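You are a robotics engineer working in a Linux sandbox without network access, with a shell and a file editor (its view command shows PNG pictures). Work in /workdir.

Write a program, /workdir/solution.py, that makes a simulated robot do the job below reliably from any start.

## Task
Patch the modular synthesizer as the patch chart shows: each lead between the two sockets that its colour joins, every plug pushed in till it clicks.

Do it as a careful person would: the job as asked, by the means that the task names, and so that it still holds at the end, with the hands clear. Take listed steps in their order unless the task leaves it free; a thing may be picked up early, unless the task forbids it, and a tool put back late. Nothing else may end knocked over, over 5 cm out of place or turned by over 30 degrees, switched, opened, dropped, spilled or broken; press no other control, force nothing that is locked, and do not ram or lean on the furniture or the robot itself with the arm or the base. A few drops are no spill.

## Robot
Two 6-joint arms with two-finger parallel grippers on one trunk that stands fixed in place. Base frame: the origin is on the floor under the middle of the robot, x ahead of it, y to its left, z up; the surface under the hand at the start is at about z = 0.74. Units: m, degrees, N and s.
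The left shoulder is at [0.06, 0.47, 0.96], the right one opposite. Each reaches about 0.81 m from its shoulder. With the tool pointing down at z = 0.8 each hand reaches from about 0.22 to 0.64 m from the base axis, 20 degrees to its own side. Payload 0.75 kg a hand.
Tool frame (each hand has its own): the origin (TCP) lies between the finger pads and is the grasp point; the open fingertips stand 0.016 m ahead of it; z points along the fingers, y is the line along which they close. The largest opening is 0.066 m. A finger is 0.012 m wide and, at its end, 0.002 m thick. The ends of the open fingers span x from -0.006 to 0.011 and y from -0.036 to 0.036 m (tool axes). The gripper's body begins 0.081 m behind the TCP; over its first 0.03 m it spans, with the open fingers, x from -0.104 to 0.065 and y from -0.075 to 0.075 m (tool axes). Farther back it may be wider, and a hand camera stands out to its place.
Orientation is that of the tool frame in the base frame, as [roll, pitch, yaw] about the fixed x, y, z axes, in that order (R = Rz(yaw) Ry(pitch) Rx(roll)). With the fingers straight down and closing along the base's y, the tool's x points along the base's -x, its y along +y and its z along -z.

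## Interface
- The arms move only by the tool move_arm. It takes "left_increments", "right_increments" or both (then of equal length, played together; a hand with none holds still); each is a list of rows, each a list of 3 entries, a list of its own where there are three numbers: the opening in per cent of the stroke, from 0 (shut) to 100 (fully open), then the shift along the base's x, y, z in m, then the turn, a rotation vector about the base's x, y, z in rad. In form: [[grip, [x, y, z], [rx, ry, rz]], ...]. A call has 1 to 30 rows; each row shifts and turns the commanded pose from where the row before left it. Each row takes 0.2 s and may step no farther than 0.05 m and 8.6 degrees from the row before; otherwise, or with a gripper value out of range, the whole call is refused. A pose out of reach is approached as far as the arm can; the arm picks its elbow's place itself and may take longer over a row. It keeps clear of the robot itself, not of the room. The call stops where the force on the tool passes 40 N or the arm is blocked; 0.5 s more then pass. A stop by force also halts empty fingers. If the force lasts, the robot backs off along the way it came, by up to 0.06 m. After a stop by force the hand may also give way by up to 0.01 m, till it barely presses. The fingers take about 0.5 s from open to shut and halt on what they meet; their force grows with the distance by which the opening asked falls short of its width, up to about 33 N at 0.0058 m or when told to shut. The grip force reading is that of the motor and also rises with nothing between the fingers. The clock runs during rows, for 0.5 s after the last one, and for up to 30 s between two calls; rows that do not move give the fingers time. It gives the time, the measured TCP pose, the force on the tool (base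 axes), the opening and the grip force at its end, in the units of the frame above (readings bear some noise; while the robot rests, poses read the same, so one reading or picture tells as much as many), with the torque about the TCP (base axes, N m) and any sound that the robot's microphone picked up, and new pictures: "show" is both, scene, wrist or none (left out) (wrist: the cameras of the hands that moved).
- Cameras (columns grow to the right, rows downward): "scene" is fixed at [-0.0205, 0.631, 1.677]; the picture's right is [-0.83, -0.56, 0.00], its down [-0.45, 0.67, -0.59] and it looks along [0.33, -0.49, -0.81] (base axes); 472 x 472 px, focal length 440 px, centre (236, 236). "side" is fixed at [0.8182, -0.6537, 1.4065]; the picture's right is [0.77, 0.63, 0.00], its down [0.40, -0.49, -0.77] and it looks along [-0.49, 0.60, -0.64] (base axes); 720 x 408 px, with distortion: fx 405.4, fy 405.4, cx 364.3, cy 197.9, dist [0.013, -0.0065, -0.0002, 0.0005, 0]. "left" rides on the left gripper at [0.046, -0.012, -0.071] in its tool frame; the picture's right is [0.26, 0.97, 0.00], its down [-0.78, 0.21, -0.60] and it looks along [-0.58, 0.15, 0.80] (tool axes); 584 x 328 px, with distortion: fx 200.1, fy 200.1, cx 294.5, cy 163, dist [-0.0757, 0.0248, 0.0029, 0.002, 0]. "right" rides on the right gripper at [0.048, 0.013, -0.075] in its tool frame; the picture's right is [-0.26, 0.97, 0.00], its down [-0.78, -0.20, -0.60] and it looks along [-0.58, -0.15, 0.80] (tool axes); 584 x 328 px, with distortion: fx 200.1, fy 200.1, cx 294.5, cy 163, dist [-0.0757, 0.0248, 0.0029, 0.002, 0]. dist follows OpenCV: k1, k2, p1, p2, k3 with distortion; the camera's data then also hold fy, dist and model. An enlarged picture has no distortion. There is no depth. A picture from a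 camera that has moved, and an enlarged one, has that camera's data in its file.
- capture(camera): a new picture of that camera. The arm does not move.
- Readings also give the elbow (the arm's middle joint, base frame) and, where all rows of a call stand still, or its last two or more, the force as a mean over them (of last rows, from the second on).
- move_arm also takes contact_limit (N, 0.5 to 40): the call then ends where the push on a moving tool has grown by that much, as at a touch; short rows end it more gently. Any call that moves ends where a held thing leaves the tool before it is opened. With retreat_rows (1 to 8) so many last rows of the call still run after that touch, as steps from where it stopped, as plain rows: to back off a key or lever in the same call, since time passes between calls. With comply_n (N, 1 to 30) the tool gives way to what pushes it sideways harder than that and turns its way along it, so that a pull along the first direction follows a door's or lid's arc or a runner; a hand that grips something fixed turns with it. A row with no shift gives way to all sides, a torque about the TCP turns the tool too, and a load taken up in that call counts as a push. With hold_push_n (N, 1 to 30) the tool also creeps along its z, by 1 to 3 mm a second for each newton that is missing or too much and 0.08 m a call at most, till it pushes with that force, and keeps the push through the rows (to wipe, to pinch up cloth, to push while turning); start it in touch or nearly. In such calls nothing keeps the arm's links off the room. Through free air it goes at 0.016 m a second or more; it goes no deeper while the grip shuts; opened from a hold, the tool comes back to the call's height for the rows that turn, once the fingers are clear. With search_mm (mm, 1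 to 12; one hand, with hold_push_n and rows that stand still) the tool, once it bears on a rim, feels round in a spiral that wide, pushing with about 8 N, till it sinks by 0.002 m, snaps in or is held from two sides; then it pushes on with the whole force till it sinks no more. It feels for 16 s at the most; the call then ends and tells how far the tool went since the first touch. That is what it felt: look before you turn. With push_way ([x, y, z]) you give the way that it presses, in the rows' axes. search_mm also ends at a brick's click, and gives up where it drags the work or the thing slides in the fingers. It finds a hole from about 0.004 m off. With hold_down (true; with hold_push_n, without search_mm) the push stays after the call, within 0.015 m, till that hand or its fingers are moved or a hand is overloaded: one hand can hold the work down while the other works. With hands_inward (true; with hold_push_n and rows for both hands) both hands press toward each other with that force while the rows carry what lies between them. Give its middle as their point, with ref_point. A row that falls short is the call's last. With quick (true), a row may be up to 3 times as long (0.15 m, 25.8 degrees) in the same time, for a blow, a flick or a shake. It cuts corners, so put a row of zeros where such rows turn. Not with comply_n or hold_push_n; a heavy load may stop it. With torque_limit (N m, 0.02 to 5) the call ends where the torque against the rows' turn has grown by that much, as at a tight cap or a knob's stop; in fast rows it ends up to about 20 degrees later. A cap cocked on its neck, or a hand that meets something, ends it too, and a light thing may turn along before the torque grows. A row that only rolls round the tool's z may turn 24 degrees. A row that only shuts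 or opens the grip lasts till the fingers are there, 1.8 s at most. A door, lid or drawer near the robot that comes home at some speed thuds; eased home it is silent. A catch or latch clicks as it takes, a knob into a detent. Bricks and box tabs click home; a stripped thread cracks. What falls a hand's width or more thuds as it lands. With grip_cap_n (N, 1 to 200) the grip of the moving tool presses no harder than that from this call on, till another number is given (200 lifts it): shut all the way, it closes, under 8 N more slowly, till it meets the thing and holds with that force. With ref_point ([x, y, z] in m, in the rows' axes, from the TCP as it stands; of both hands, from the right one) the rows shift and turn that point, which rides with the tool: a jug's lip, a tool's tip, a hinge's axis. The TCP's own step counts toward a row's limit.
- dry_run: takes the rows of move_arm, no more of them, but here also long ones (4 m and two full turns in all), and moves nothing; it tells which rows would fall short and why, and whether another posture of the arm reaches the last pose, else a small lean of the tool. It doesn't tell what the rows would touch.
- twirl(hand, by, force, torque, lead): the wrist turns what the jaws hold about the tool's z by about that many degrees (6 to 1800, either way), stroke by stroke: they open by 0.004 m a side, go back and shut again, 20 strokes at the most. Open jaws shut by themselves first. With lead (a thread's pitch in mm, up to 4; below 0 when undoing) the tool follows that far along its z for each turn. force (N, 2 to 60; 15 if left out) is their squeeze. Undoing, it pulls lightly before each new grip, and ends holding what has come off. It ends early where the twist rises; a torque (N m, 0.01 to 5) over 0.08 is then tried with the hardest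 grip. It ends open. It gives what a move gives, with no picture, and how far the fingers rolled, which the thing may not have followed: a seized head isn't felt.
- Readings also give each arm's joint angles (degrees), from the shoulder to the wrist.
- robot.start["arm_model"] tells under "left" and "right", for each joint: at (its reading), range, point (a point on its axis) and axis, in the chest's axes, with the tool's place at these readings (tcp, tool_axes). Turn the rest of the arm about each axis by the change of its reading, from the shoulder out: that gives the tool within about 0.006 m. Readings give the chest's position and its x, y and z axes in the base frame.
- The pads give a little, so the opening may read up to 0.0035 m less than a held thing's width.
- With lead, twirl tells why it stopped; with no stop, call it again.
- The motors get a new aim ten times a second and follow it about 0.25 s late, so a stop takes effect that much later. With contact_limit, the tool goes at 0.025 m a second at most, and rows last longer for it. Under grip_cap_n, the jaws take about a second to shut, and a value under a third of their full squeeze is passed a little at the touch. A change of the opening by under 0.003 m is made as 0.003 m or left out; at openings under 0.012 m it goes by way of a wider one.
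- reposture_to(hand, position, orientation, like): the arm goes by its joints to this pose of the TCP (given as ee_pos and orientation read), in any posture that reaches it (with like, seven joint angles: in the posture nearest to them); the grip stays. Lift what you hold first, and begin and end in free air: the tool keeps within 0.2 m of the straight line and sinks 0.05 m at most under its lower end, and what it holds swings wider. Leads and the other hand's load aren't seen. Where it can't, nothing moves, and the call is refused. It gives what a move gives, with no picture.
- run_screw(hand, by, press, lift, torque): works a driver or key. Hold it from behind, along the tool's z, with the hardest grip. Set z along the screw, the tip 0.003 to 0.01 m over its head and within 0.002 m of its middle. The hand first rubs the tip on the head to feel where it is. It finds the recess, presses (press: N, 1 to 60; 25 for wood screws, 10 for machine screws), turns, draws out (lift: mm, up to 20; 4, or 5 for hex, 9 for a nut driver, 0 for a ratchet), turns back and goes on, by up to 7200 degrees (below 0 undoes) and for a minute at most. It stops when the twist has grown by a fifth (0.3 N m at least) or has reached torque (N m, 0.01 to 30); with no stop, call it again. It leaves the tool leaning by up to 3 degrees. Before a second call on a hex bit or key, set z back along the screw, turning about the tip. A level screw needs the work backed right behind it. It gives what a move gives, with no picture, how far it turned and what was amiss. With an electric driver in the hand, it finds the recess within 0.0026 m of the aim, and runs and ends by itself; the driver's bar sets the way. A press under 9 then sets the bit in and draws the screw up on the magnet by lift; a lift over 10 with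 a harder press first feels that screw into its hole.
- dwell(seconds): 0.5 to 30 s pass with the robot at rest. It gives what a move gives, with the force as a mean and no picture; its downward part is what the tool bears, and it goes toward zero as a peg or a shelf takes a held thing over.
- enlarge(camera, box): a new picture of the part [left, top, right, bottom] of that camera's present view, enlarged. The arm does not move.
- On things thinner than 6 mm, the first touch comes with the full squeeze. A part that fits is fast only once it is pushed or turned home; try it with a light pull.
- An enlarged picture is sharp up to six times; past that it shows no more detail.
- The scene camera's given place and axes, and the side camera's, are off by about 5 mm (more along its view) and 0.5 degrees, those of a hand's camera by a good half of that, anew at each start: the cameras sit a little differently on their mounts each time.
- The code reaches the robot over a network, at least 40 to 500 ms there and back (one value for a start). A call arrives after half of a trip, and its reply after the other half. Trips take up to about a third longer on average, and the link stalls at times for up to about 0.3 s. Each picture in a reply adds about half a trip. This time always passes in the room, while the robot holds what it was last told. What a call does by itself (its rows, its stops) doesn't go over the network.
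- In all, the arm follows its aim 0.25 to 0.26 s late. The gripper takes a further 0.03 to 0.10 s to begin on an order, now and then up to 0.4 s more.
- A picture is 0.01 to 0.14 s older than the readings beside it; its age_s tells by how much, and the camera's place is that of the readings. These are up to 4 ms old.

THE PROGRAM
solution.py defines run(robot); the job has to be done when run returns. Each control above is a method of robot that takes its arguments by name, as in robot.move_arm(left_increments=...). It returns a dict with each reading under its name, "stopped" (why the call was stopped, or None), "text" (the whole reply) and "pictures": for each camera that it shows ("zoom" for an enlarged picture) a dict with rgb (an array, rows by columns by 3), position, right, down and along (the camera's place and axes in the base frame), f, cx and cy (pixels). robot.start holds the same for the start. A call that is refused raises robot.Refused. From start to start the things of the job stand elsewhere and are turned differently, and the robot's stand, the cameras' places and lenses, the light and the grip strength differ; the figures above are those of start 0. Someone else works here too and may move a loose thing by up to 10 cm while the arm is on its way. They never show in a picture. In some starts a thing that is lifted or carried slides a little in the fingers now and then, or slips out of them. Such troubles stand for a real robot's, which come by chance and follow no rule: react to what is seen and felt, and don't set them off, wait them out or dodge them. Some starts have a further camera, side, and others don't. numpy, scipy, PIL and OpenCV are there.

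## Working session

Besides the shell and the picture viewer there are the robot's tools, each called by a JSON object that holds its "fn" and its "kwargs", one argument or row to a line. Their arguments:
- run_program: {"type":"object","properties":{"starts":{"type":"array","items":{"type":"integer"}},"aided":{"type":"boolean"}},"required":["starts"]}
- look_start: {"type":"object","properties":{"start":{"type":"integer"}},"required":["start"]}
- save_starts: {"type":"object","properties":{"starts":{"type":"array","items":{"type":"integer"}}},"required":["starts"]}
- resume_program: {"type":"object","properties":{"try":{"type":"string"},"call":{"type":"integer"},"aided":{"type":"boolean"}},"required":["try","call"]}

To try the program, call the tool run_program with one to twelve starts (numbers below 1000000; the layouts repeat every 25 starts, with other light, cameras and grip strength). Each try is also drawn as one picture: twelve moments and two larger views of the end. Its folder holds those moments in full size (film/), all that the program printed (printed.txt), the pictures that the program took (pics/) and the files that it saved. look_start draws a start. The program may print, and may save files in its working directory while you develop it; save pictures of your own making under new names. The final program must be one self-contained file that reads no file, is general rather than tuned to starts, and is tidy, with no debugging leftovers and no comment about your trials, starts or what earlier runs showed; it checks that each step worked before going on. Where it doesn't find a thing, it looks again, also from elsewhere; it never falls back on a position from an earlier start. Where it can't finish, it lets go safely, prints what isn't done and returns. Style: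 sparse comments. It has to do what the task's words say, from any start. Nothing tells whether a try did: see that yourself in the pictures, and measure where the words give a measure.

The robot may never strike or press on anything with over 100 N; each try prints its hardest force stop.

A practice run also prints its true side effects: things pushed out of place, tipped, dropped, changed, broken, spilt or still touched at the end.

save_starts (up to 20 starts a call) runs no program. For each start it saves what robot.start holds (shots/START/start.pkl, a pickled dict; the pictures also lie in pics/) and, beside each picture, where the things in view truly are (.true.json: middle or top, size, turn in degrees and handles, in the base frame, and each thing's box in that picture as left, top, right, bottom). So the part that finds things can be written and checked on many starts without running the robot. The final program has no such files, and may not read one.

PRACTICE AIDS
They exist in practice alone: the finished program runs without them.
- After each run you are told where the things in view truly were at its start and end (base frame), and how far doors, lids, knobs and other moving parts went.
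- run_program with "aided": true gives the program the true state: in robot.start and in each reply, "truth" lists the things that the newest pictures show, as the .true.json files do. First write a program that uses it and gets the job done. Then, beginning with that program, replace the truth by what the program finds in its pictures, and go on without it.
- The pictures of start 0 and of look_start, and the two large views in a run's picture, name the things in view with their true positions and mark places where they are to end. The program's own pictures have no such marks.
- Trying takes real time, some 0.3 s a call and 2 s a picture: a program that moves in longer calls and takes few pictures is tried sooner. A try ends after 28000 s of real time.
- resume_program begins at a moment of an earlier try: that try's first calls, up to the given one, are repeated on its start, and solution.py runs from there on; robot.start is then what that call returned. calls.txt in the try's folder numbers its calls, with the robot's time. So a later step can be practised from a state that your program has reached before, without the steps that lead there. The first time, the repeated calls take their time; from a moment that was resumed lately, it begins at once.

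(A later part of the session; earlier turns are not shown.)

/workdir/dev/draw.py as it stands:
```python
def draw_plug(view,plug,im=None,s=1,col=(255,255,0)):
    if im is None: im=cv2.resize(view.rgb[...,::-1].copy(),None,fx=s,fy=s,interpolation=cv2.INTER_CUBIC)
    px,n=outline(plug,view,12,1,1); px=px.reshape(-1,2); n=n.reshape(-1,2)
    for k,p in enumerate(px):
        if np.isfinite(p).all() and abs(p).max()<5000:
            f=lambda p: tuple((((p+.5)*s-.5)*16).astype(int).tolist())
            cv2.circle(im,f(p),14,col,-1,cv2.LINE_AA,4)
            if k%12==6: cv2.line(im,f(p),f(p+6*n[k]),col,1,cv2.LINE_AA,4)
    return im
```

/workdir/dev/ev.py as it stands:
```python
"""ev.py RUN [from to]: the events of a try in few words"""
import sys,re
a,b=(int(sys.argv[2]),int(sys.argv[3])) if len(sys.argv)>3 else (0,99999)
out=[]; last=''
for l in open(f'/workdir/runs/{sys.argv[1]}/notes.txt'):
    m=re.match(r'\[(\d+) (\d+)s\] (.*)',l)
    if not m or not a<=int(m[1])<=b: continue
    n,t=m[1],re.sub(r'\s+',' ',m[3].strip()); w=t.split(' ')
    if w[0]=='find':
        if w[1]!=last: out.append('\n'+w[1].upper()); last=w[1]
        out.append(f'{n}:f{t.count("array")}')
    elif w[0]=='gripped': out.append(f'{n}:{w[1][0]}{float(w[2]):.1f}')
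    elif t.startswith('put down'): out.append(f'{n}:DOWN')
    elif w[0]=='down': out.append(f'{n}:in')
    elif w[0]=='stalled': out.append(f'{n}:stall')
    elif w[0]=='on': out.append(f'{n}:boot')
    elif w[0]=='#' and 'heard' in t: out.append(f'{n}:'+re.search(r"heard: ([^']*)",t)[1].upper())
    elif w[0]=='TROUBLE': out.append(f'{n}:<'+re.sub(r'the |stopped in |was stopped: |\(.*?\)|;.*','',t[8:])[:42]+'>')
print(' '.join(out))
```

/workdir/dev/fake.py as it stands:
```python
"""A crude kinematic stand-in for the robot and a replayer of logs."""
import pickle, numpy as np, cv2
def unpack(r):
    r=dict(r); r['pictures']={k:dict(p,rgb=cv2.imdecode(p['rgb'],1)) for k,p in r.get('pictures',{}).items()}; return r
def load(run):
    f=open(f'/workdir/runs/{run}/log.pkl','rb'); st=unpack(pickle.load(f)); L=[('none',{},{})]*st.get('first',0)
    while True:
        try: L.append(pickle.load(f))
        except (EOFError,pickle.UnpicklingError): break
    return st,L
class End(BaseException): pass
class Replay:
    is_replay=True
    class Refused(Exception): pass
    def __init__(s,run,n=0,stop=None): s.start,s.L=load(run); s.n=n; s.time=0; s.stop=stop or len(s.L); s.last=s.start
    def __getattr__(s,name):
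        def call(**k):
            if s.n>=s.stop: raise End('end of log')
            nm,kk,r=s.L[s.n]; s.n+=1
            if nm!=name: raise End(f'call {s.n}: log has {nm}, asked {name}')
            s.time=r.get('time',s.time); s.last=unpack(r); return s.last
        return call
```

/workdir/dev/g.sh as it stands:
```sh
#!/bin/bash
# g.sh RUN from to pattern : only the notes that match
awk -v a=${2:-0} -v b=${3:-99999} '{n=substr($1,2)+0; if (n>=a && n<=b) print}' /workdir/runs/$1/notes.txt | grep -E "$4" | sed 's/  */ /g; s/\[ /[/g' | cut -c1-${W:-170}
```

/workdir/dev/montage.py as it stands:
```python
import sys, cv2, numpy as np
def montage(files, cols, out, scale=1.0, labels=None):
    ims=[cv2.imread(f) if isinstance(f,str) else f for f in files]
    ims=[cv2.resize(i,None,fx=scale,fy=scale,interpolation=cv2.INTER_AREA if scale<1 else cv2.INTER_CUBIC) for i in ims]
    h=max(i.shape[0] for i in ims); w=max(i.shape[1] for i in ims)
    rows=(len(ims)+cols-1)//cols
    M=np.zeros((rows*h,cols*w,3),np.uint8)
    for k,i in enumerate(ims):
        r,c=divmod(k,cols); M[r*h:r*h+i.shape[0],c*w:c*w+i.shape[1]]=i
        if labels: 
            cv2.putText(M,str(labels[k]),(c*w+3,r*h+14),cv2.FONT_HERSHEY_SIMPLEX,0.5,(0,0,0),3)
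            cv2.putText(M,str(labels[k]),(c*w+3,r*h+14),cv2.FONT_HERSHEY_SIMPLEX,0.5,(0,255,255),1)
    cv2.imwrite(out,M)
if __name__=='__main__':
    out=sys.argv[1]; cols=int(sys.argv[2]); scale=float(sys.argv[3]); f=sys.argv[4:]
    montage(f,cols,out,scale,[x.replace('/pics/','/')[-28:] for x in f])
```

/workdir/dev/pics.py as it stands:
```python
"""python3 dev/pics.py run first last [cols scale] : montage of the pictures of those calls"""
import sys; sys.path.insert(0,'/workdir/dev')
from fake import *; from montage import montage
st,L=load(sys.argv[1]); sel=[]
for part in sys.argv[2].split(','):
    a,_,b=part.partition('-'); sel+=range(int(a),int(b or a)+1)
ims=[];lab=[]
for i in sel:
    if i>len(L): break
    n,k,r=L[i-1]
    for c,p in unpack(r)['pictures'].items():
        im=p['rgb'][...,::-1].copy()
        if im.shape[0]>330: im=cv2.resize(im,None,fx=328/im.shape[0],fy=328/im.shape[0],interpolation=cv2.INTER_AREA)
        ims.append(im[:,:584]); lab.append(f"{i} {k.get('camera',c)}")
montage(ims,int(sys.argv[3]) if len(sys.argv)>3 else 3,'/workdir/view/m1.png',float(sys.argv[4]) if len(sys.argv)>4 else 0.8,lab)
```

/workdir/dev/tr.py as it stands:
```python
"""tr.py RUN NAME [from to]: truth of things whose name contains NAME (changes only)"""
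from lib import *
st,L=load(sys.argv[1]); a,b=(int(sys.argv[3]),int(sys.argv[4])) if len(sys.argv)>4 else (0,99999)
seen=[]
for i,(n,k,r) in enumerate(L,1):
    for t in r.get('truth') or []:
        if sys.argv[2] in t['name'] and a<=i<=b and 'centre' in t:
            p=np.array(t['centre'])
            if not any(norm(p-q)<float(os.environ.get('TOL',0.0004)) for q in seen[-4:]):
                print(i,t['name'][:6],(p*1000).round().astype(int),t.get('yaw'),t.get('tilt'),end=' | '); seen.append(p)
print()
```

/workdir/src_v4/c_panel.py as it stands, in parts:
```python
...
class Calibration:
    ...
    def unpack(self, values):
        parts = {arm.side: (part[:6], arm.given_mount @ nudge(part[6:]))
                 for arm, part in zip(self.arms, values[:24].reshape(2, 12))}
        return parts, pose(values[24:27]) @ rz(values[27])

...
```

```bash
cd /workdir/dev; for s in 50 4 6 7; do python3 ev.py 019_start$s | cut -c1-420; done; ./g.sh 019_start50 0 100 'guard|carry|TROUBLE|# [^N]|resync' | cut -c1-200 | head -30
```

```text
BLUE 26:f0 28:f2 33:r4.8 38:<blue lead is caught> 39:DOWN 45:f2 50:r4.8 65:l13.6 69:f1 74:r4.8 86:in 90:SNAP 103:l13.4 114:in 118:SNAP 
RED 125:f2 131:r4.8 146:l13.3 151:f0 152:f1 157:r4.8 169:in 174:SNAP 187:l13.6 198:in 203:SNAP 
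YELLOW 209:f2 214:l4.8 230:r13.6 234:f1 239:l4.8 251:in 255:SNAP 268:r13.4 280:in 284:SNAP 
GREEN 291:f2 296:l4.8 311:r13.6 316:f0 317:f1 322:l4.9 334:in 339:SNAP 353:r13.6 364:in 369:SNAP 
ORANGE 376:f2 381:l4.8 392:<orange lead is caught> 393:DOWN 399:f1 407:l4.9 415:<plug cannot be passed on as left hand hold> 416:DOWN 421:f1 426:l4.8 442:r13.4 446:f1 451:l4.9 462:in 467:SNAP 480:r13.6 491:in 496:SNAP

BLUE 26:f0 30:f2 35:r4.8 58:l13.7 62:f1 67:r5.0 79:in 83:SNAP 97:l13.7 108:in 114:SNAP 
RED 121:f1 126:r5.0 150:l13.7 154:f1 159:r5.0 171:in 176:SNAP 189:l13.7 200:in 204:SNAP 
YELLOW 210:f2 216:l4.8 221:<yellow lead is caught> 224:DOWN 230:f2 236:l4.8 251:r13.4 255:f1 260:l7.6 262:<left hand missed plug> 272:in 276:SNAP 283:f1 289:l5.0 301:r13.7 334:in 338:SNAP 
GREEN 345:f1 350:l5.0 364:r13.7 368:f1 373:l5.0 378:<green lead is caught> 379:DOWN 400:in 406:SNAP 413:f1 418:l4.8 423:<green lead is caught> 424:DOWN 431:f1 436:l5.0 449:r13.4 459:in 464:SNAP 
ORANGE 471:f2 477:l4.8 484:<orange lead is caught> 487:DOWN 493:f1 499:l0.0 501:<left hand missed plug> 507:f1 512:l0.0 514:<left hand missed plug> 520:f1 526:l0.0 528:<left hand missed plug> 534:f1 540:l0.0 542:<left hand missed plug> 548:f1 553:l0.0 555:<left hand missed plug> 588:f1 594:l0.0 596:<left hand missed plug> 602:f1 608:l0.0 610:<left hand missed plug> 616:f1 622:l0.0 624:<left hand missed plug> 630:f1 6

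BLUE 28:f2 33:r4.9 38:<blue lead is caught> 39:DOWN 45:f2 51:r4.9 58:<blue lead is caught> 59:DOWN 66:f2 71:r4.9 76:<blue lead is caught> 77:DOWN 83:f1 89:r4.9 94:<blue lead is caught> 96:DOWN 102:f2 108:r4.9 113:<blue lead is caught> 114:DOWN 120:f2 126:r4.9 133:<blue lead is caught> 134:DOWN 
RED 140:f2 146:r4.9 161:l13.7 165:f1 170:r4.9 182:in 187:SNAP 200:l13.7 211:in 217:SNAP 
YELLOW 223:f2 229:l4.9 244:r13.7 248:f1 253:l13.7 265:in 269:SNAP 282:r4.9 294:l13.7 305:in 311:SNAP 
GREEN 317:f2 323:l4.9 328:<green lead is caught> 329:DOWN 335:f0 336:f2 341:l4.9 346:<green lead is caught> 347:DOWN 353:f2 359:l4.9 375:r13.7 379:f1 384:l4.9 395:in 399:SNAP 412:r13.7 423:in 427:SNAP 
ORANGE 434:f2 439:l4.9 455:r13.7 459:f1 464:l4.9 475:in 479:SNAP 493:r13.7 504:in 508:SNAP 
BLUE 538:f2 543:r4.9 550:<blue lead is caught> 551:DOWN 557:f2 562:r4.9 567:<blue lead is caught> 568:DOWN 574:f2 579:r4.9 584:<blue lead is caught> 585:DOWN 591:f2 596:r4.9 601:<blue lead is caught> 602:DOWN 608:f2 614:r4.9 619:<blue lead is caught> 623:DOWN 625:THUD 625:<right arm fell short: row 26 : held thing >

BLUE 29:f0 30:f2 35:r5.0 50:l13.7 54:f1 59:r5.0 71:in 75:SNAP 88:l13.7 96:<a straight move is out of reach> 97:<a straight move is out of reach> 98:<a straight move is out of reach> 99:<a straight move is out of reach> 100:<a straight move is out of reach> 101:<a straight move is out of reach> 102:<a straight move is out of reach> 103:<a straight move is out of reach> 104:DOWN 
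RED 110:f2 115:r4.8 120:<red lead is caught> 121:DOWN 127:f1 133:r4.8 138:<red lead is caught> 139:DOWN 145:f2 150:r4.8 155:<red lead is caught> 156:DOWN 162:f2 167:r4.8 174:<red lead is caught> 175:DOWN 181:f2 186:r4.8 191:<red lead is caught> 192:DOWN 198:f2 203:r5.0 210:<red lead is caught> 211:DOWN 
YELLOW 217:f0 220:f2 226:l4.8 231:<yellow lead is caught> 232:DOWN 238:f2 243:l5.0 259:r13.5 263:f1 268:l4.8 280:in 285:SNAP 299:r13.7 310:l4.8 322:r13.7 333:in 353:boot 355:SNAP 
GREEN 361:f2 366:l4.8 382:r13.7 386:f1 392:l5.0 397:<green lead is caught> 398:DOWN 412:in 418:SNAP 425:f1 434:l1.9 436:<left hand missed plug> 440:f1 449:l1.9 451:<left hand missed plug> 454:f1 461:l1.8 463:<left hand missed plug> 467:f1 472:l2.5 474:<left hand missed plug> 477:f1 482:l2.2 484:<left hand missed plug> 
ORANGE 487:f2 493:l4.8 510:r13.5 515:f1 522:l0.0 524:<left hand missed plug> 532:in 538:SNAP 546:f1 551:l5.0 556:<orange lead is caught> 557:DOWN 563:f1 569:l5.0 574:<orange lead is caught> 575:DOWN 581:f1 586:l0.0 588:<left hand missed plug> 591:f1 596:l5.0 610:r14.3 620:in 623:stall 628:in 646:boot 657:<plug did not click> 664:boot 
BLUE 697:f1 702:l4.8 707:<blue lead is caught> 708:DOWN 714:f1 719:l5.0 733:r13.5 744:in 748:SNAP 
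RED 754:f0 756:f0 757:f1 759:<red plug is not where it was> 766:f1 768:<red plug is not where it was> 775:f1 777:<red plug is not where it was> 783:f1 785:<red plug is not where it was> 791:f1 793:<red plug is not where it was> 799:f1 801:<red plug is not where it was> 
GREEN 809:f1 814:l5.0 819:<green lead is caught> 820:DOWN 826:f1 831:l5.0 845:r13.5 856:in 862:SNAP
[35 114s] carry right [528.51 -367.93 1255.55] [-4.6 -0.33 -1.26] [-2.85 -49.98 13.09] 0.01 [10.09 19.85 33.87 2.62 71.14 7.67]
[36 135s] # stopped in row 18 (right hand): the force on the tool changed by as much as was asked; the commanded pose now lies on the row's line, as far along as the tool
[36 135s] guard right [592.88 -359.49 1235.3 ] [-6. -0.5 -4.5]
[37 136s] resync right [0.05 0.25 -0.21 -0.16 0.26 0.06]
[38 138s] # stopped in row 1 (right hand): the force on the tool changed by as much as was asked; the commanded pose now lies on the row's line, as far along as the tool 
[38 138s] guard right [592.58 -359.91 1235.91] [5.3 0. 5. ]
[38 138s] TROUBLE the blue lead is caught
[40 139s] resync right [-0.06 -0.04 0.1 0.14 0.15 -0.13]
[52 165s] carry right [494.45 -411.95 1255.55] [-3.06 -0.91 -1.67] [-0.18 -46.15 5.52] 0.00 [6.62 16.95 34.6 0.46 80.13 4.65]
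[55 188s] carry right [450. -340. 1199.55] [-0.08 -0.01 0.04] [0.4 -45.04 11.85] 0.00 [16.78 4.46 62.13 -0.36 65.11 11.65]
[59 198s] resync left [0. 0. 0. 0. 0. 0.]
[76 231s] carry right [353.13 -248.54 959.05] [0.04 -0.23 -0.07] [2.48 0. 5.08] 0.00 [30.78 21.17 83.86 2.46 68.56 27.73]
[78 240s] carry right [414.36 -179.61 996.55] [0.1 -0.4 -0.02] [2.56 -0.06 4.98] 0.01 [34.36 37.19 52.53 1.04 82.54 31.89]
```

```bash
cd /workdir/dev; cat > gd.py <<'EOF'
import sys,re
for run in sys.argv[1:]:
    out=[]; row=''
    for l in open(f'/workdir/runs/{run}/notes.txt'):
        l=re.sub(r'\s+',' ',l).replace('[ ','[').replace(' ]',']')
        m=re.match(r'\[(\d+) \d+s\] (.*)',l)
        if not m: continue
        n,t=m[1],m[2]
        if t.startswith('find'): col=t.split()[1][0]
        if 'stopped in row' in t and t[0]=='#': row=re.search(r'row (\d+)',t)[1]
        if t.startswith('carry'): home=re.search(r'\[(.*?)\]',t)[1].split(); first=True
        if t.startswith('guard'):
            a,b=re.findall(r'\[(.*?)\]',t); p=[round(float(x)) for x in a.split()]; f=[round(float(x)) for x in b.split()]
            out.append((f'\n {col}{n} ' if first else '')+f'r{row}@{p[0]},{p[2]}F{f[0]},{f[1]},{f[2]}'); first=False
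        if 'TROUBLE' in t and 'caught' in t: out.append('X')
    print(run,' '.join(out))
EOF
python3 gd.py 019_start50 019_start4 019_start6 019_start7 | cut -c1-200; grep -h '# stopped' ../runs/019_start6/notes.txt | head -2 | cut -c1-600
```

```text
019_start50 
 b36 r18@593,1235F-6,0,-4 r1@593,1236F5,0,5 X 
 o384 r5@624,924F4,-1,2 r2@627,952F4,-3,2 r13@583,1262F5,-2,5 r4@560,1307F-6,1,-6 r2@561,1310F4,-2,6 X 
 o410 r19@639,1289F1,0,3
019_start4 
 b38 r3@637,854F-7,0,0 r6@661,980F6,0,2 r11@619,1237F8,0,6 
 r129 r16@600,1193F-7,-1,-6 r3@581,1244F3,1,5 r2@571,1263F3,2,5 r3@552,1303F2,1,4 
 y219 r1@597,814F2,-1,2 r1@598,814F2,-2,1 X r1@597,813F-4,2,0 r1@597,813F0,1,0 
 g376 r9@420,949F3,-2,1 r2@425,954F4,-2,2 X 
 g421 r7@391,920F1,0,1 r2@391,927F4,-3,1 X 
 o480 r3@666,859F3,-2,0 r2@668,876F4,-3,0 r1@668,875F-1,1,0 X r1@667,871F-6,4,0 r1@666,871F-8,6,1 r2@587,867F-10,7,0 r2@584,864F-4,3,-1 r1@586,867F-9,7,1 r2@584,864F-3,3,0 r2@586,864F-8,6,0 r2@584,862
019_start6 
 b36 r1@620,816F-3,-2,1 r1@619,812F10,7,-1 X 
 b54 r7@588,938F-8,-2,-2 r2@583,950F-7,-3,-3 r2@579,957F-1,1,-1 X 
 b74 r12@502,1069F0,0,1 r2@494,1075F0,0,-1 X 
 b92 r1@554,803F0,0,1 r1@553,803F-6,-4,0 X 
 b111 r8@510,973F1,2,1 r2@503,983F1,2,0 X 
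 b129 r9@523,987F-2,0,-1 r2@516,996F-2,0,0 r1@514,998F-3,0,-1 X 
 g326 r13@616,1135F6,2,4 r1@614,1136F-7,-2,-4 X 
 g344 r1@659,818F0,0,0 r1@661,822F1,0,1 X 
 b546 r8@486,973F-1,1,-1 r2@481,982F0,2,0 r2@477,988F1,2,0 X 
 b565 r8@505,975F2,2,0 r2@498,983F2,2,1 X 
 b582 r9@494,1000F0,1,0 r2@487,1003F-1,0,-2 X 
 b599 r17@397,1160F-1,-1,-4 r1@396,1161F1,1,-2 X 
 b617 r1@321,808F-1,-1,1 r2@316,817F-1,-3,1 X r2@321,850F1,2,-2 r3@325,859F3,1,-1
019_start7 
 r118 r1@701,816F-8,-4,2 r1@701,815F8,3,0 X 
 r136 r2@731,831F-10,-4,1 r1@731,831F9,4,0 X 
 r153 r8@548,962F-1,1,-2 r2@547,968F0,0,-1 X 
 r170 r7@544,950F1,1,0 r2@544,960F1,1,0 r2@542,966F1,1,-1 X 
 r189 r8@531,962F2,1,1 r2@529,969F-2,1,-2 X 
 r206 r13@532,1114F-1,0,0 r3@522,1137F1,1,0 r2@517,1142F2,0,0 X 
 y229 r1@687,826F-2,1,1 r1@687,830F0,0,2 X 
 g395 r12@493,972F3,-2,1 r3@491,973F4,-2,1 X 
 o496 r21@486,1307F-2,1,-3 
 o554 r10@491,973F3,-2,1 r4@495,968F8,-3,1 X 
 o572 r11@424,947F2,-1,2 r1@429,949F6,-4,0 X 
 b705 r13@478,946F4,-2,2 r2@478,954F5,-2,1 X 
 r762 r1@618,850F-11,-7,-1 r2@616,850F-2,0,1 r2@618,853F2,1,2 r2@615,850F2,2,0 r1@620,857F-2,-1,2 r2@619,854F2,1,0 r2@614,856F-9,-7,0 r1@614,855F0,0,0 r2@616,807F-4,-3,0 r2@614,808F-9,-5,0 r2@619,858F
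 g817 r9@546,984F2,-1,2 r1@544,983F5,-3,1 X
[36 118s] # stopped in row 1 (right hand): the force on the tool changed by as much as was asked; the commanded pose now lies on the row's line, as far along as the tool got ["stopped in row 1 (right hand): the force on the tool changed by as much as was asked; the commanded pose now lies on the row's line, as far along as the tool got"]
[38 120s] # stopped in row 1 (right hand): the force on the tool changed by as much as was asked; the commanded pose now lies on the row's line, as far along as the tool got ["stopped in row 1 (right hand): the force on the tool changed by as much as was asked; the commanded pose now lies on the row's line, as far along as the tool got"]
```

```bash
cd /workdir/dev; python3 - <<'EOF'
from lib import *
ims=[];lab=[]
for run,ns in (('019_start4',(471,473,475,493,495,497)),('019_start6',(28,30,31,45,47,66)),('019_start7',(110,112,113,127,129,145))):
    st,L=load(run)
    for i in range(min(ns)-1,max(ns)+2):
        n,k,r=L[i-1]
        for c,p in unpack(r)['pictures'].items():
            if c in('left','right') and n=='move_arm' and len([l for l in lab if l.startswith(run[-1])])<3:
                ims.append(np.ascontiguousarray((255*(p['rgb']/255.)**.75).astype(np.uint8)[...,::-1])); lab.append(f'{run[-1]} {i}')
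montage(ims,3,'/workdir/view/m1.png',0.95,lab)
EOF
ls ../runs/019_start6 | grep snap | head -30 | tr '\n' ' '
```

```text
snap_039_side.jpg snap_059_side.jpg snap_077_side.jpg snap_095_side.jpg snap_114_side.jpg snap_134_side.jpg snap_150_side.jpg snap_160_side.jpg snap_192_side.jpg snap_199_side.jpg snap_222_side.jpg snap_233_side.jpg snap_243_side.jpg snap_274_side.jpg snap_281_side.jpg snap_293_side.jpg snap_316_side.jpg snap_329_side.jpg snap_347_side.jpg snap_363_side.jpg snap_374_side.jpg snap_404_side.jpg snap_411_side.jpg snap_432_side.jpg snap_443_side.jpg snap_454_side.jpg snap_484_side.jpg snap_492_side.jpg snap_513_side.jpg snap_551_side.jpg 
```

View /workdir/view/m1.png

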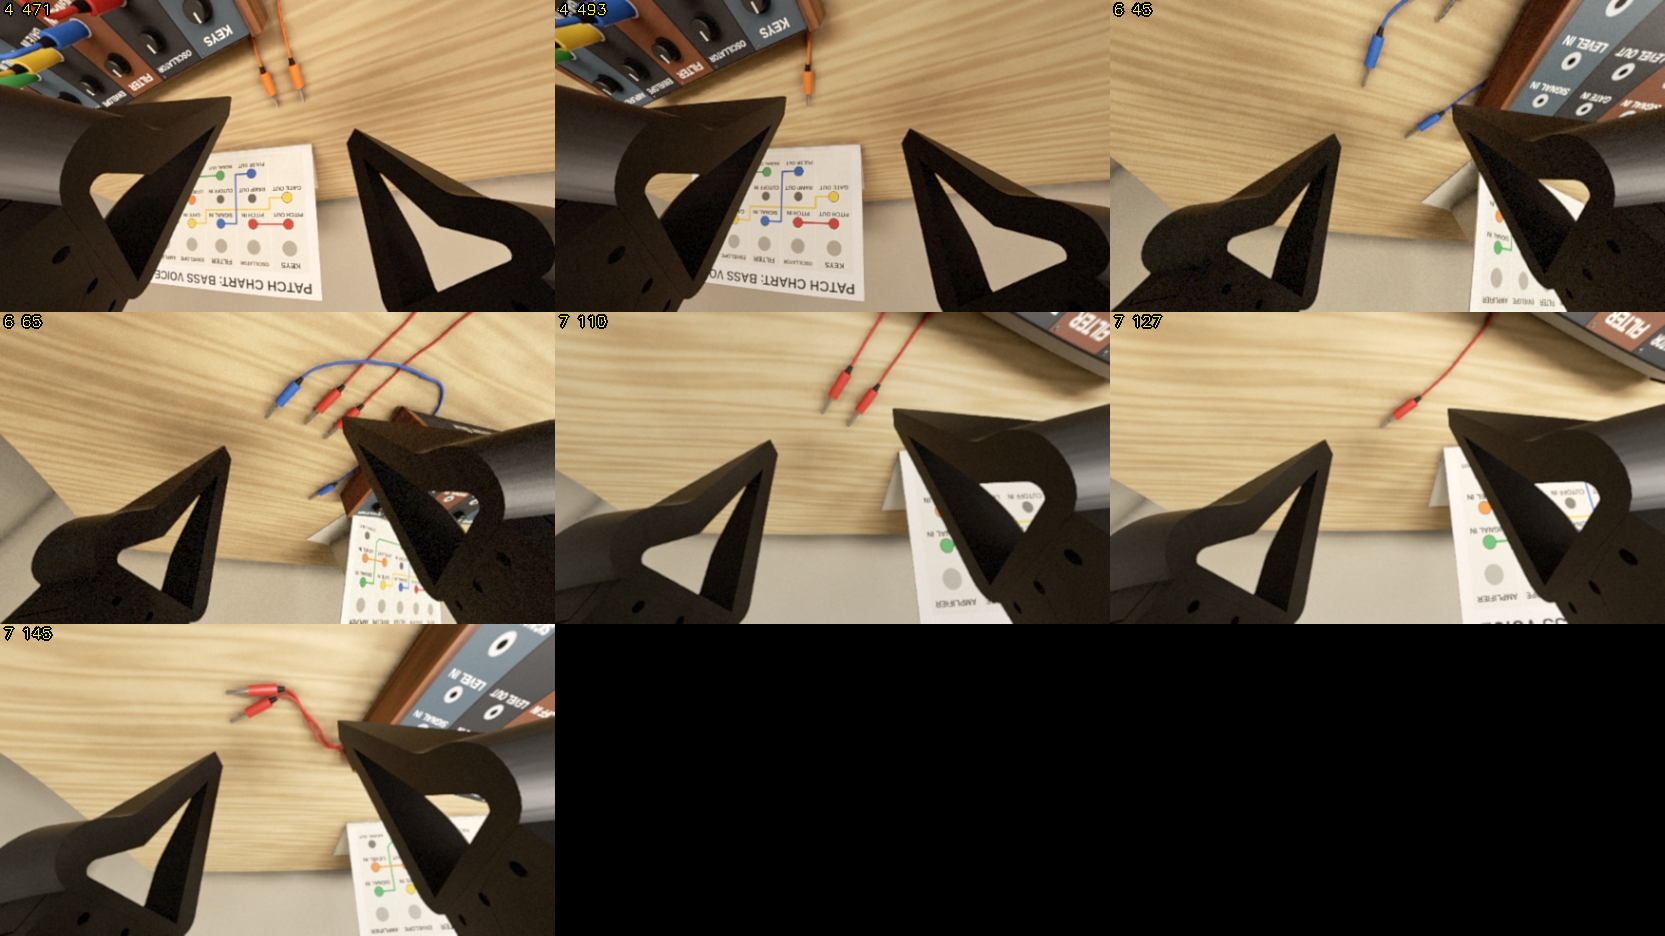

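```bash
cd /workdir/dev; python3 - <<'EOF'
import cv2,glob,numpy as np
from montage import montage
fs=[f'/workdir/runs/019_start6/snap_{n:03d}_side.jpg' for n in (39,59,77,95,114,134)]
ims=[]
for f in fs:
    im=cv2.imread(f); h,w=im.shape[:2]; print(im.shape,end=' ')
    ims.append(cv2.resize(im[h//8:h*7//8,w//8:w*5//8],None,fx=1.5,fy=1.5,interpolation=cv2.INTER_CUBIC))
montage(ims,3,'/workdir/view/m2.png',1.0,[f[-12:-9] for f in fs])
EOF
python3 tr.py 019_start6 "blue synthesizer plug" 0 140 | cut -c1-1500; python3 tr.py 019_start6 "modular" 0 700 | cut -c1-600
```

```text
(411, 720, 3) (411, 720, 3) (411, 720, 3) (411, 720, 3) (411, 720, 3) (411, 720, 3) 1 blue s [ 621 -124  747] 63.0 90 | 1 blue s [ 601 -163  747] 63.0 90 | 33 blue s [ 603 -161  748] 63.0 90 | 34 blue s [ 600 -162  788] 62.0 94 | 36 blue s [ 603 -157  803] 63.0 94 | 37 blue s [ 621 -124  747] 63.0 90 | 38 blue s [ 602 -156  798] 64.0 94 | 41 blue s [ 619 -121  747] 59.0 90 | 41 blue s [ 532 -214  845] 97.0 89 | 42 blue s [ 537 -215  755] 97.0 90 | 43 blue s [ 619 -122  748] 56.0 90 | 43 blue s [ 542 -221  748] 85.0 86 | 44 blue s [ 543 -223  748] 84.0 90 | 52 blue s [ 541 -224  791] 83.0 89 | 54 blue s [600 -99 748] 52.0 90 | 54 blue s [ 570 -185  912] 168.0 128 | 55 blue s [ 569 -185  912] 168.0 128 | 56 blue s [ 564 -175  924] 171.0 128 | 57 blue s [600 -98 748] 52.0 90 | 57 blue s [ 564 -174  924] 171.0 128 | 58 blue s [ 561 -167  931] 174.0 128 | 60 blue s [ 560 -167  931] 174.0 128 | 61 blue s [ 606 -100  748] 57.0 90 | 61 blue s [ 427 -239  833] 157.0 120 | 62 blue s [ 605 -100  748] 57.0 90 | 62 blue s [ 430 -238  751] 133.0 97 | 63 blue s [ 605 -101  748] 64.0 90 | 63 blue s [ 433 -237  747] 78.0 90 | 64 blue s [ 437 -247  747] 67.0 90 | 72 blue s [ 435 -249  793] 68.0 90 | 73 blue s [ 435 -248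  794] 68.0 90 | 74 blue s [540 -95 748] 45.0 92 | 74 blue s [ 489 -192 1038] 137.0 141 | 75 blue s [ 488 -192 1038] 137.0 141 | 76 blue s [ 481 -188 1044] 138.0 141 | 78 blue s [ 480 -188 1044] 138.0 140 | 79 blue s [540 -95 748] 49.0 90 | 79 blue s [ 471 -222  836] 124.0 125 | 80 blue s [540 -96 748] 50.0 90 | 80 blue s [ 467 -226  749] 99.0 94 | 81 blue s [5
1 modula [482 107 771] -84.0 0 | 2 modula [532 244 807] None None | 6 modula [539 179 807] None None | 15 modula [552  47 807] None None | 22 modula [558 -18 807] None None | 246 modula [482 107 771] -84.0 0 | 249 modula [532 244 807] None None | 277 modula [545 113 807] None None | 279 modula [539 179 807] None None | 286 modula [558 -18 807] None None | 377 modula [482 107 771] -84.0 0 | 380 modula [532 244 807] None None | 472 modula [552  47 807] None None | 487 modula [539 179 807] None None | 498 modula [558 -18 807] None None | 609 modula [482 107 771] -84.0 0 | 629 modula [532 244 807]
```

View /workdir/view/m2.png

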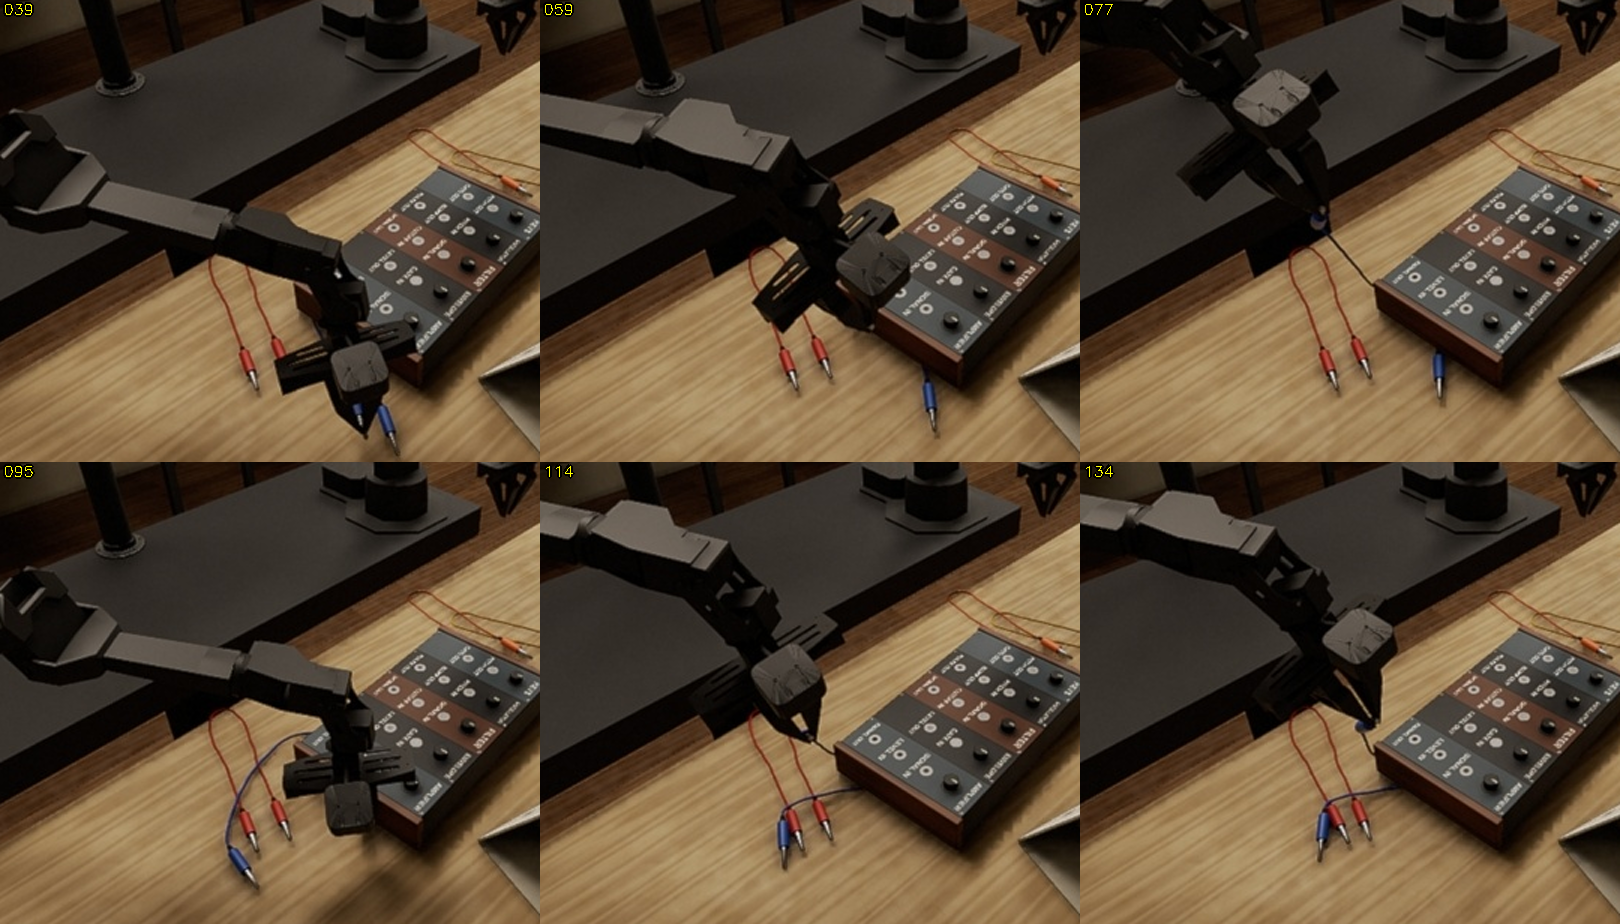

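```bash
cd /workdir/dev; python3 - <<'EOF'
import cv2,glob,numpy as np
from montage import montage
ims=[];lab=[]
for run,n in (('4',379),('4',424),('7',398),('7',557),('7',575),('7',708),('7',820),('50',393)):
    f=glob.glob(f'/workdir/runs/019_start{run}/snap_{n:03d}_*.jpg')[0]; im=cv2.imread(f); h,w=im.shape[:2]
    im=(255*(im/255.)**.75).astype(np.uint8)
    if w>h: im=im[:,w//6:w*5//6]
    ims.append(cv2.resize(im,None,fx=411/h,fy=411/h,interpolation=cv2.INTER_AREA)); lab.append(f'{run} {n}')
montage(ims,4,'/workdir/view/m2.png',1.0,lab)
EOF
./g.sh 019_start7 386 398 'close|in hand|carry|guard'; ./g.sh 019_start7 546 557 'close|in hand|carry|guard'
```

```text
[388 834s] close [435.24 285.28 748.03] 740.11 [0.46 0.88 -0.11] 1.09 plan 0.29 22.00
[394 841s] in hand left [37.64 0.16 8.82] -85.05 along 33.74 score 1.54 4.80
[394 841s] carry left [420.54 261.19 960.11] [0.13 0.46 -0.01] [-2.36 0.01 -5.38] 0.00 [-24.96 30.71 69.4 -3.18 73.29 -22.17]
[395 854s] guard left [493.24 286.87 971.62] [3.3 -1.7 1.3]
[397 856s] guard left [491.3 280.71 972.56] [3.7 -1.9 1.1]
[548 1187s] close [458. 216.37 748.34] 740.11 [0.2 0.98 -0.04] 1.09 plan 0.26 22.00
[553 1193s] in hand left [37.35 0.28 4.3 ] -82.62 along 33.85 score 1.59 4.80
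[553 1193s] carry left [450.46 190.02 960.11] [-0.08 0.35 -0.02] [-2.79 0.03 -7.44] 0.01 [-30.6 41.24 53.43 -3.19 75.38 -27.89]
[554 1204s] guard left [490.79 199.35 972.88] [3.3 -1.8 0.7]
[556 1206s] guard left [494.97 198.26 968.26] [7.5 -3.2 0.9]
```

View /workdir/view/m2.png

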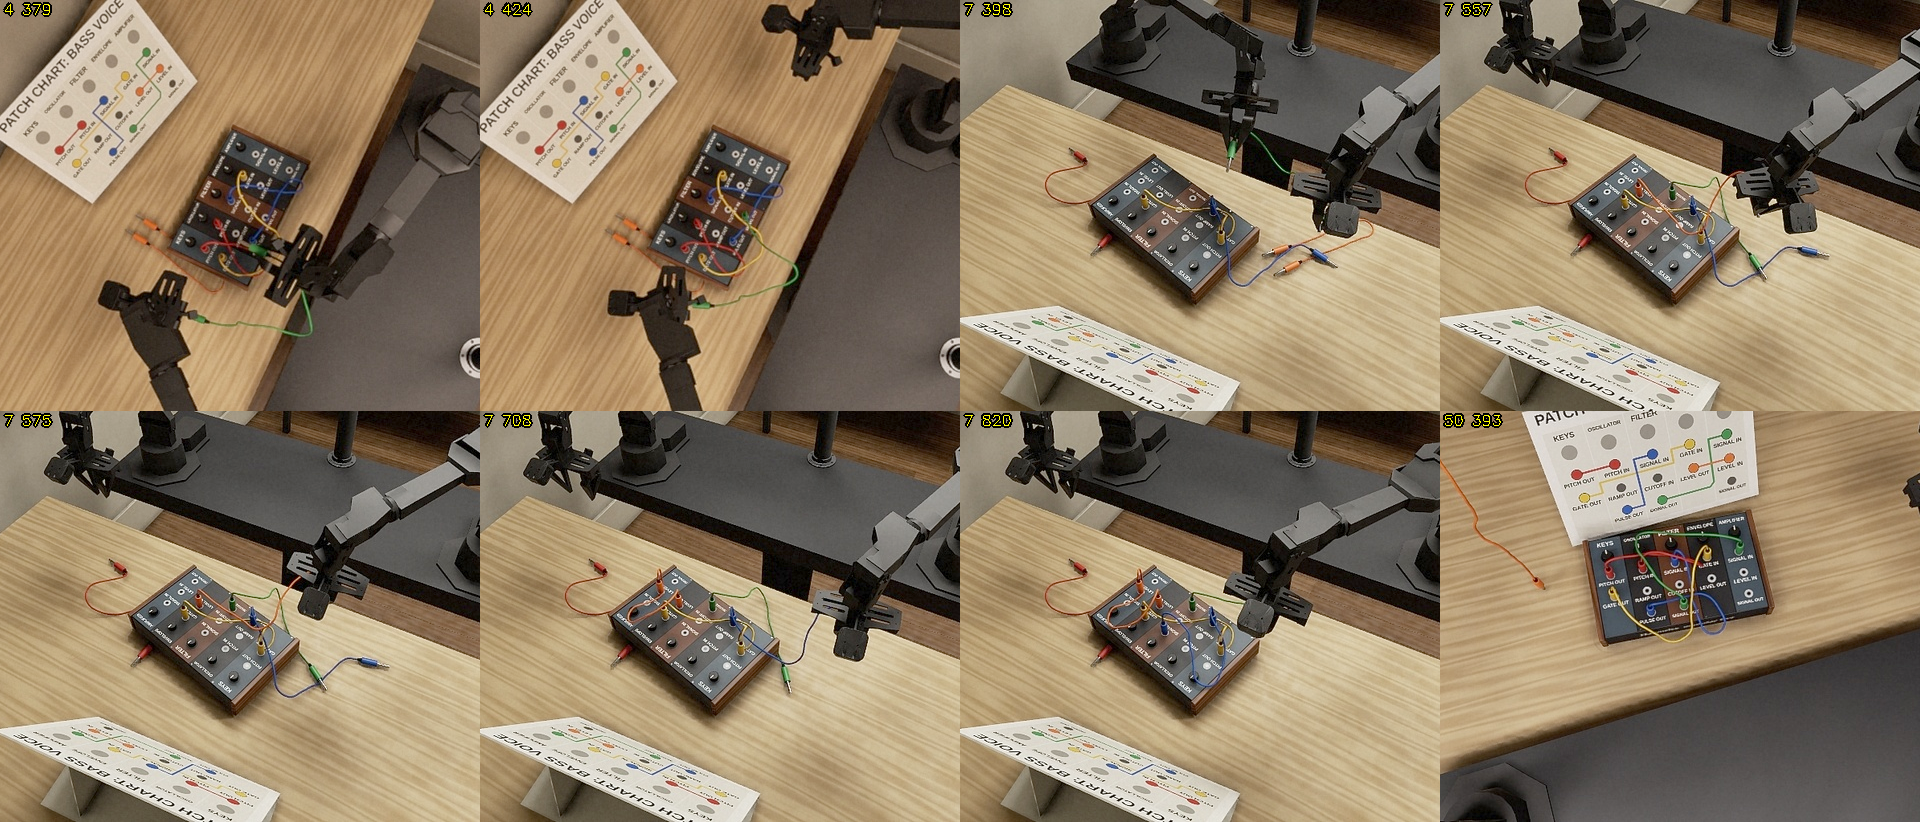

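```bash
cd /workdir/dev; W=190 ./g.sh 019_start7 88 97 'insert plan|in hand|miss|TROUBLE' | tail -9; echo; W=190 ./g.sh 019_start7 425 436 'spot|close|miss|gripped|pick plan left' | tail -12; echo;  W=190 ./g.sh 019_start4 493 501 'spot|close|miss|gripped|pick plan left' | tail -8; python3 pics.py 019_start7 427-431,519 3 0.8;
```

```text
[91 233s] insert plan left (2, 0) [33.85 24.96] 0.09 [-48.77 73.85 25.91 -0.29 46.65 0.79]
[91 233s] insert plan left (2, 0) [33.61 25.01] 0.09 [-48.81 73.84 25.91 -0.07 46.65 0.41]
[92 236s] miss right [-2.08 1.57 -0.79] [-0.34 -0.23 0.41 0.16 0.03 -0.76] [5.1 1.6 0.8]
[93 243s] miss left [-1.39 -0.35 -2.49] [0.06 0.3 -0.08 -0.12 0.02 -0.58] [-0.4 -0.6 2.1]
[94 243s] in hand left [5.5 0.11 6.83] 32.89 along 0.00 score 1.87 13.70
[95 246s] miss left [0.41 -0.92 -0.18] [0.12 -0.13 0.32 -0.18 -0.43 0.12] [-5.3 5.7 0.8]
[96 246s] in hand left [5.69 0.05 6.83] 29.34 along 0.05 score 1.76 13.70
[96 246s] TROUBLE a straight move is out of reach
[97 246s] TROUBLE a straight move is out of reach

[427 924s] close [457.56 215.26 748.02] 740.11 [0.48 0.88 0. ] 1.01 plan 1.91 27.00
[428 926s] miss left [2.65 1.84 1.3 ] [0.33 0.02 -0.32 0.02 0.11 0.24] [6.9 -4.1 -2.1]
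[429 926s] pick plan left [2.35 -61.74] [8.05 39.38] 0.01 1.19 368 [-39.92 57.98 72.43 35.59 63.89 -120.6 ]
[429 926s] close [461.36 221.67 747.82] 740.11 [0.48 0.87 0.08] 1.13 plan 1.19 14.00
[430 930s] miss left [-1.18 -0.95 -3.9 ] [0.02 0.43 0.18 0.29 -0.2 -0.01] [0. 0. 2.]
[431 930s] pick plan left [4.78 -57.49] [8.32 39.32] 0.02 1.01 243 [-40.86 60. 70.23 38.18 67.89 -120.32]
[431 930s] close [461.77 225.37 747.8 ] 740.11 [0.5 0.86 0.07] 1.00 plan 1.01 22.00
[432 932s] miss left [0.63 0.44 -0.18] [0.08 -0.04 0.02 0.05 -0.13 -0.1 ] [-4.5 3.1 1.6]
[433 933s] miss left [0.29 0.53 -1.93] [0.14 0.27 -0.18 0.13 -0.04 0. ] [0.3 -3.1 5. ]
[434 934s] gripped left 1.90 [36.58 -0.55 -11.83]
[436 937s] miss left [2.1 2.01 3.59] [-0.13 -0.3 -0.21 0.41 0.1 0. ] [-0.4 0.5 -3.7]
[436 937s] TROUBLE the left hand missed the plug

[495 1118s] pick plan left [-18.42 -60.43] [27.86 -12.15] 0.03 8.29 28 [-35.55 78.06 29.29 -17.72 39.61 -2.89]
[495 1118s] close [621.15 15.36 747.99] 740.07 [0.89 -0.45 0.03] 1.11 plan 8.29 27.00
[496 1120s] miss left [0.48 2.03 -1.91] [-0.25 0.34 -0.44 0.27 -0.34 -0.74] [-9.2 7.1 2.3]
[497 1121s] miss left [-2.82 1.19 -2.71] [-0.25 0.17 0.26 0.1 -0.42 -0.47] [-8.8 6.9 2.6]
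[498 1123s] miss left [-1.4 0.78 -2.14] [-0.14 0.11 0.31 -0.18 -0.66 -0.27] [-9.8 8.4 1.9]
[499 1124s] gripped left 0.00 [-5.61 -0.8 34.98]
[501 1127s] miss left [4.38 0.54 4.05] [0.12 -0.48 0.01 0. -0.06 0.02] [5.7 -5.2 -3.2]
[501 1127s] TROUBLE the left hand missed the plug
```

View /workdir/view/m1.png

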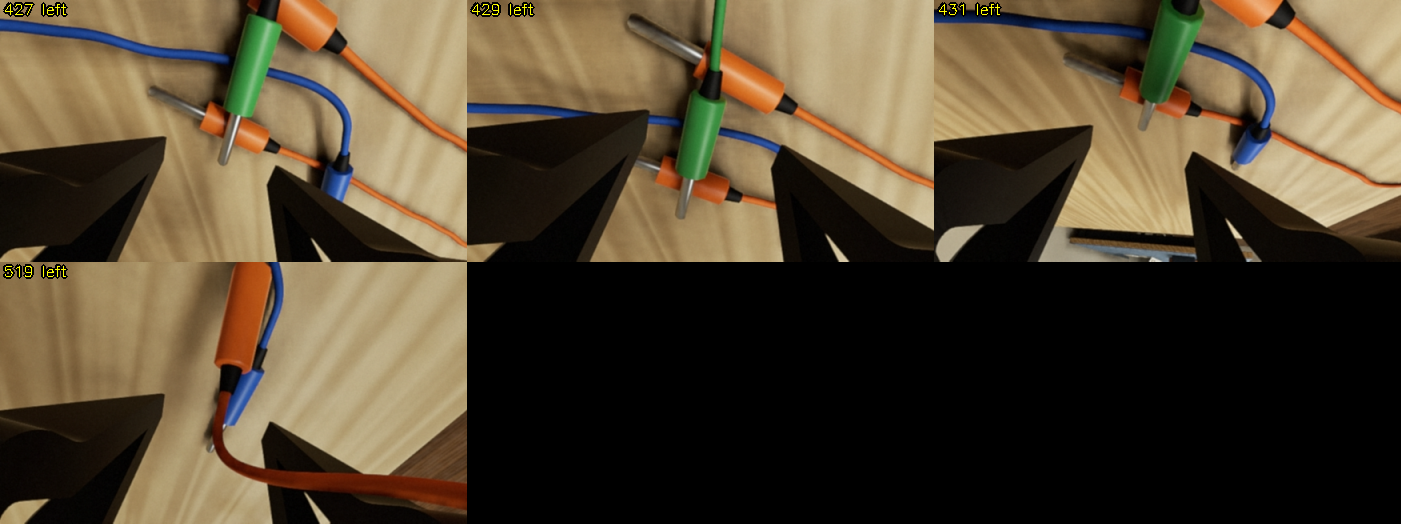

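```bash
cd /workdir/dev; TOL=0.002 python3 tr.py 019_start7 "green synthesizer plug" 398 436 | cut -c1-700; TOL=0.002 python3 tr.py 019_start7 "orange synthesizer plug" 498 524 | cut -c1-900; W=190 ./g.sh 019_start7 486 522 'spot|close|gripped|clear|find' | tail -8; TOL=0.002 python3 tr.py 019_start4 "yellow synthesizer plug" 240 262 | cut -c1-700; W=190 ./g.sh 019_start4 238 262 'spot|close|gripped|clear|find' | tail -8; python3 pics.py 019_start4 255-258,301-334 6 0.5
```

```text
398 green  [463 274 960] 22.0 91 | 398 green  [ 435   71 1007] 114.0 71 | 399 green  [462 276 959] 38.0 91 | 400 green  [447 243 850] 86.0 90 | 401 green  [446 242 759] 78.0 91 | 402 green  [458 229 758] 130.0 90 | 402 green  [ 435   71 1007] 114.0 71 | 403 green  [455 230 758] 134.0 90 | 406 green  [461 225 758] 152.0 90 | 406 green  [408 -57 950] -8.0 1 | 408 green  [431 -32 855] -9.0 1 | 410 green  [432 -31 846] -9.0 0 | 411 green  [431 -31 843] -9.0 0 | 412 green  [461 226 758] 153.0 90 | 412 green  [429 -30 836] -9.0 0 | 413 green  [429 -31 830] -9.0 2 | 414 green  [429 -31 827] -10.0 2 | 415 green  [429 -31 821] -10.0 2 | 416 green  [461 226 758] 153.0 90 | 416 green  [430 -31 818] -10
498 orange [ 470  260 1283] 67.0 135 | 498 orange [431 239 780] -115.0 6 | 499 orange [428 243 780] -115.0 5 | 500 orange [414 258 780] -119.0 4 | 501 orange [ 483  379 1226] 77.0 135 | 501 orange [418 278 764] -127.0 53 | 502 orange [ 424   61 1010] 110.0 71 | 521 orange [423 261 755] -141.0 70 | 522 orange [432 263 749] -148.0 82 | 523 orange [434 261 750] -147.0 78 | 524 orange [439 275 748] -56.0 88 | 
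[499 1084s] clear place [462. 377. 744.11] 0.06 0.029875796
[510 1104s] gripped right 13.50 [6.43 -0.29 8.75]
[514 1110s] spot orange [429.35 275.71 747.38] [-0.41 -0.91 0.01] 0.69
[515 1110s] spot zoomed [420.05 283.99 774.03] [0.04 -0.8 -0.6 ] 0.80
[515 1110s] find orange [0.46 0.36 0.75] [array([420.05, 283.99, 774.03])] 0
[517 1115s] close [422.65 284.95 747.45] 740.11 [-0.04 1. -0.01] 0.84 plan 0.96 14.00
[519 1123s] close [419.43 284.18 747.44] 740.11 [-0.13 0.99 0.02] 0.86 plan 2.39 22.00
[522 1128s] gripped left 0.00 [30.6 14.06 26.29]
240 yellow [488 189 777] -114.0 14 | 240 yellow [ 485  198 1283] 61.0 134 | 242 yellow [494 203 762] -141.0 58 | 242 yellow [ 523  244 1227] 66.0 133 | 243 yellow [489 178 749] 150.0 81 | 243 yellow [ 341   11 1007] 99.0 69 | 256 yellow [ 341   10 1005] 99.0 69 | 261 yellow [487 182 749] -132.0 81 | 262 yellow [486 178 749] 154.0 81 | 
[240 561s] clear place [498. 242. 744.07] 0.21 0.048747174
[251 582s] gripped right 13.40 [5.5 0.3 8.37]
[255 588s] spot yellow [481.5 169.96 747.33] [0.87 0.48 -0.08] 1.11
[255 588s] find yellow [0.5 0.24 0.75] [array([481.5 , 169.96, 747.33])] 0
[257 591s] close [481.74 172.74 748.21] 740.07 [0.9 0.42 -0.06] 1.11 plan 1.73 14.00
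[260 596s] gripped left 7.60 [33.2 2.98 21.23]
```

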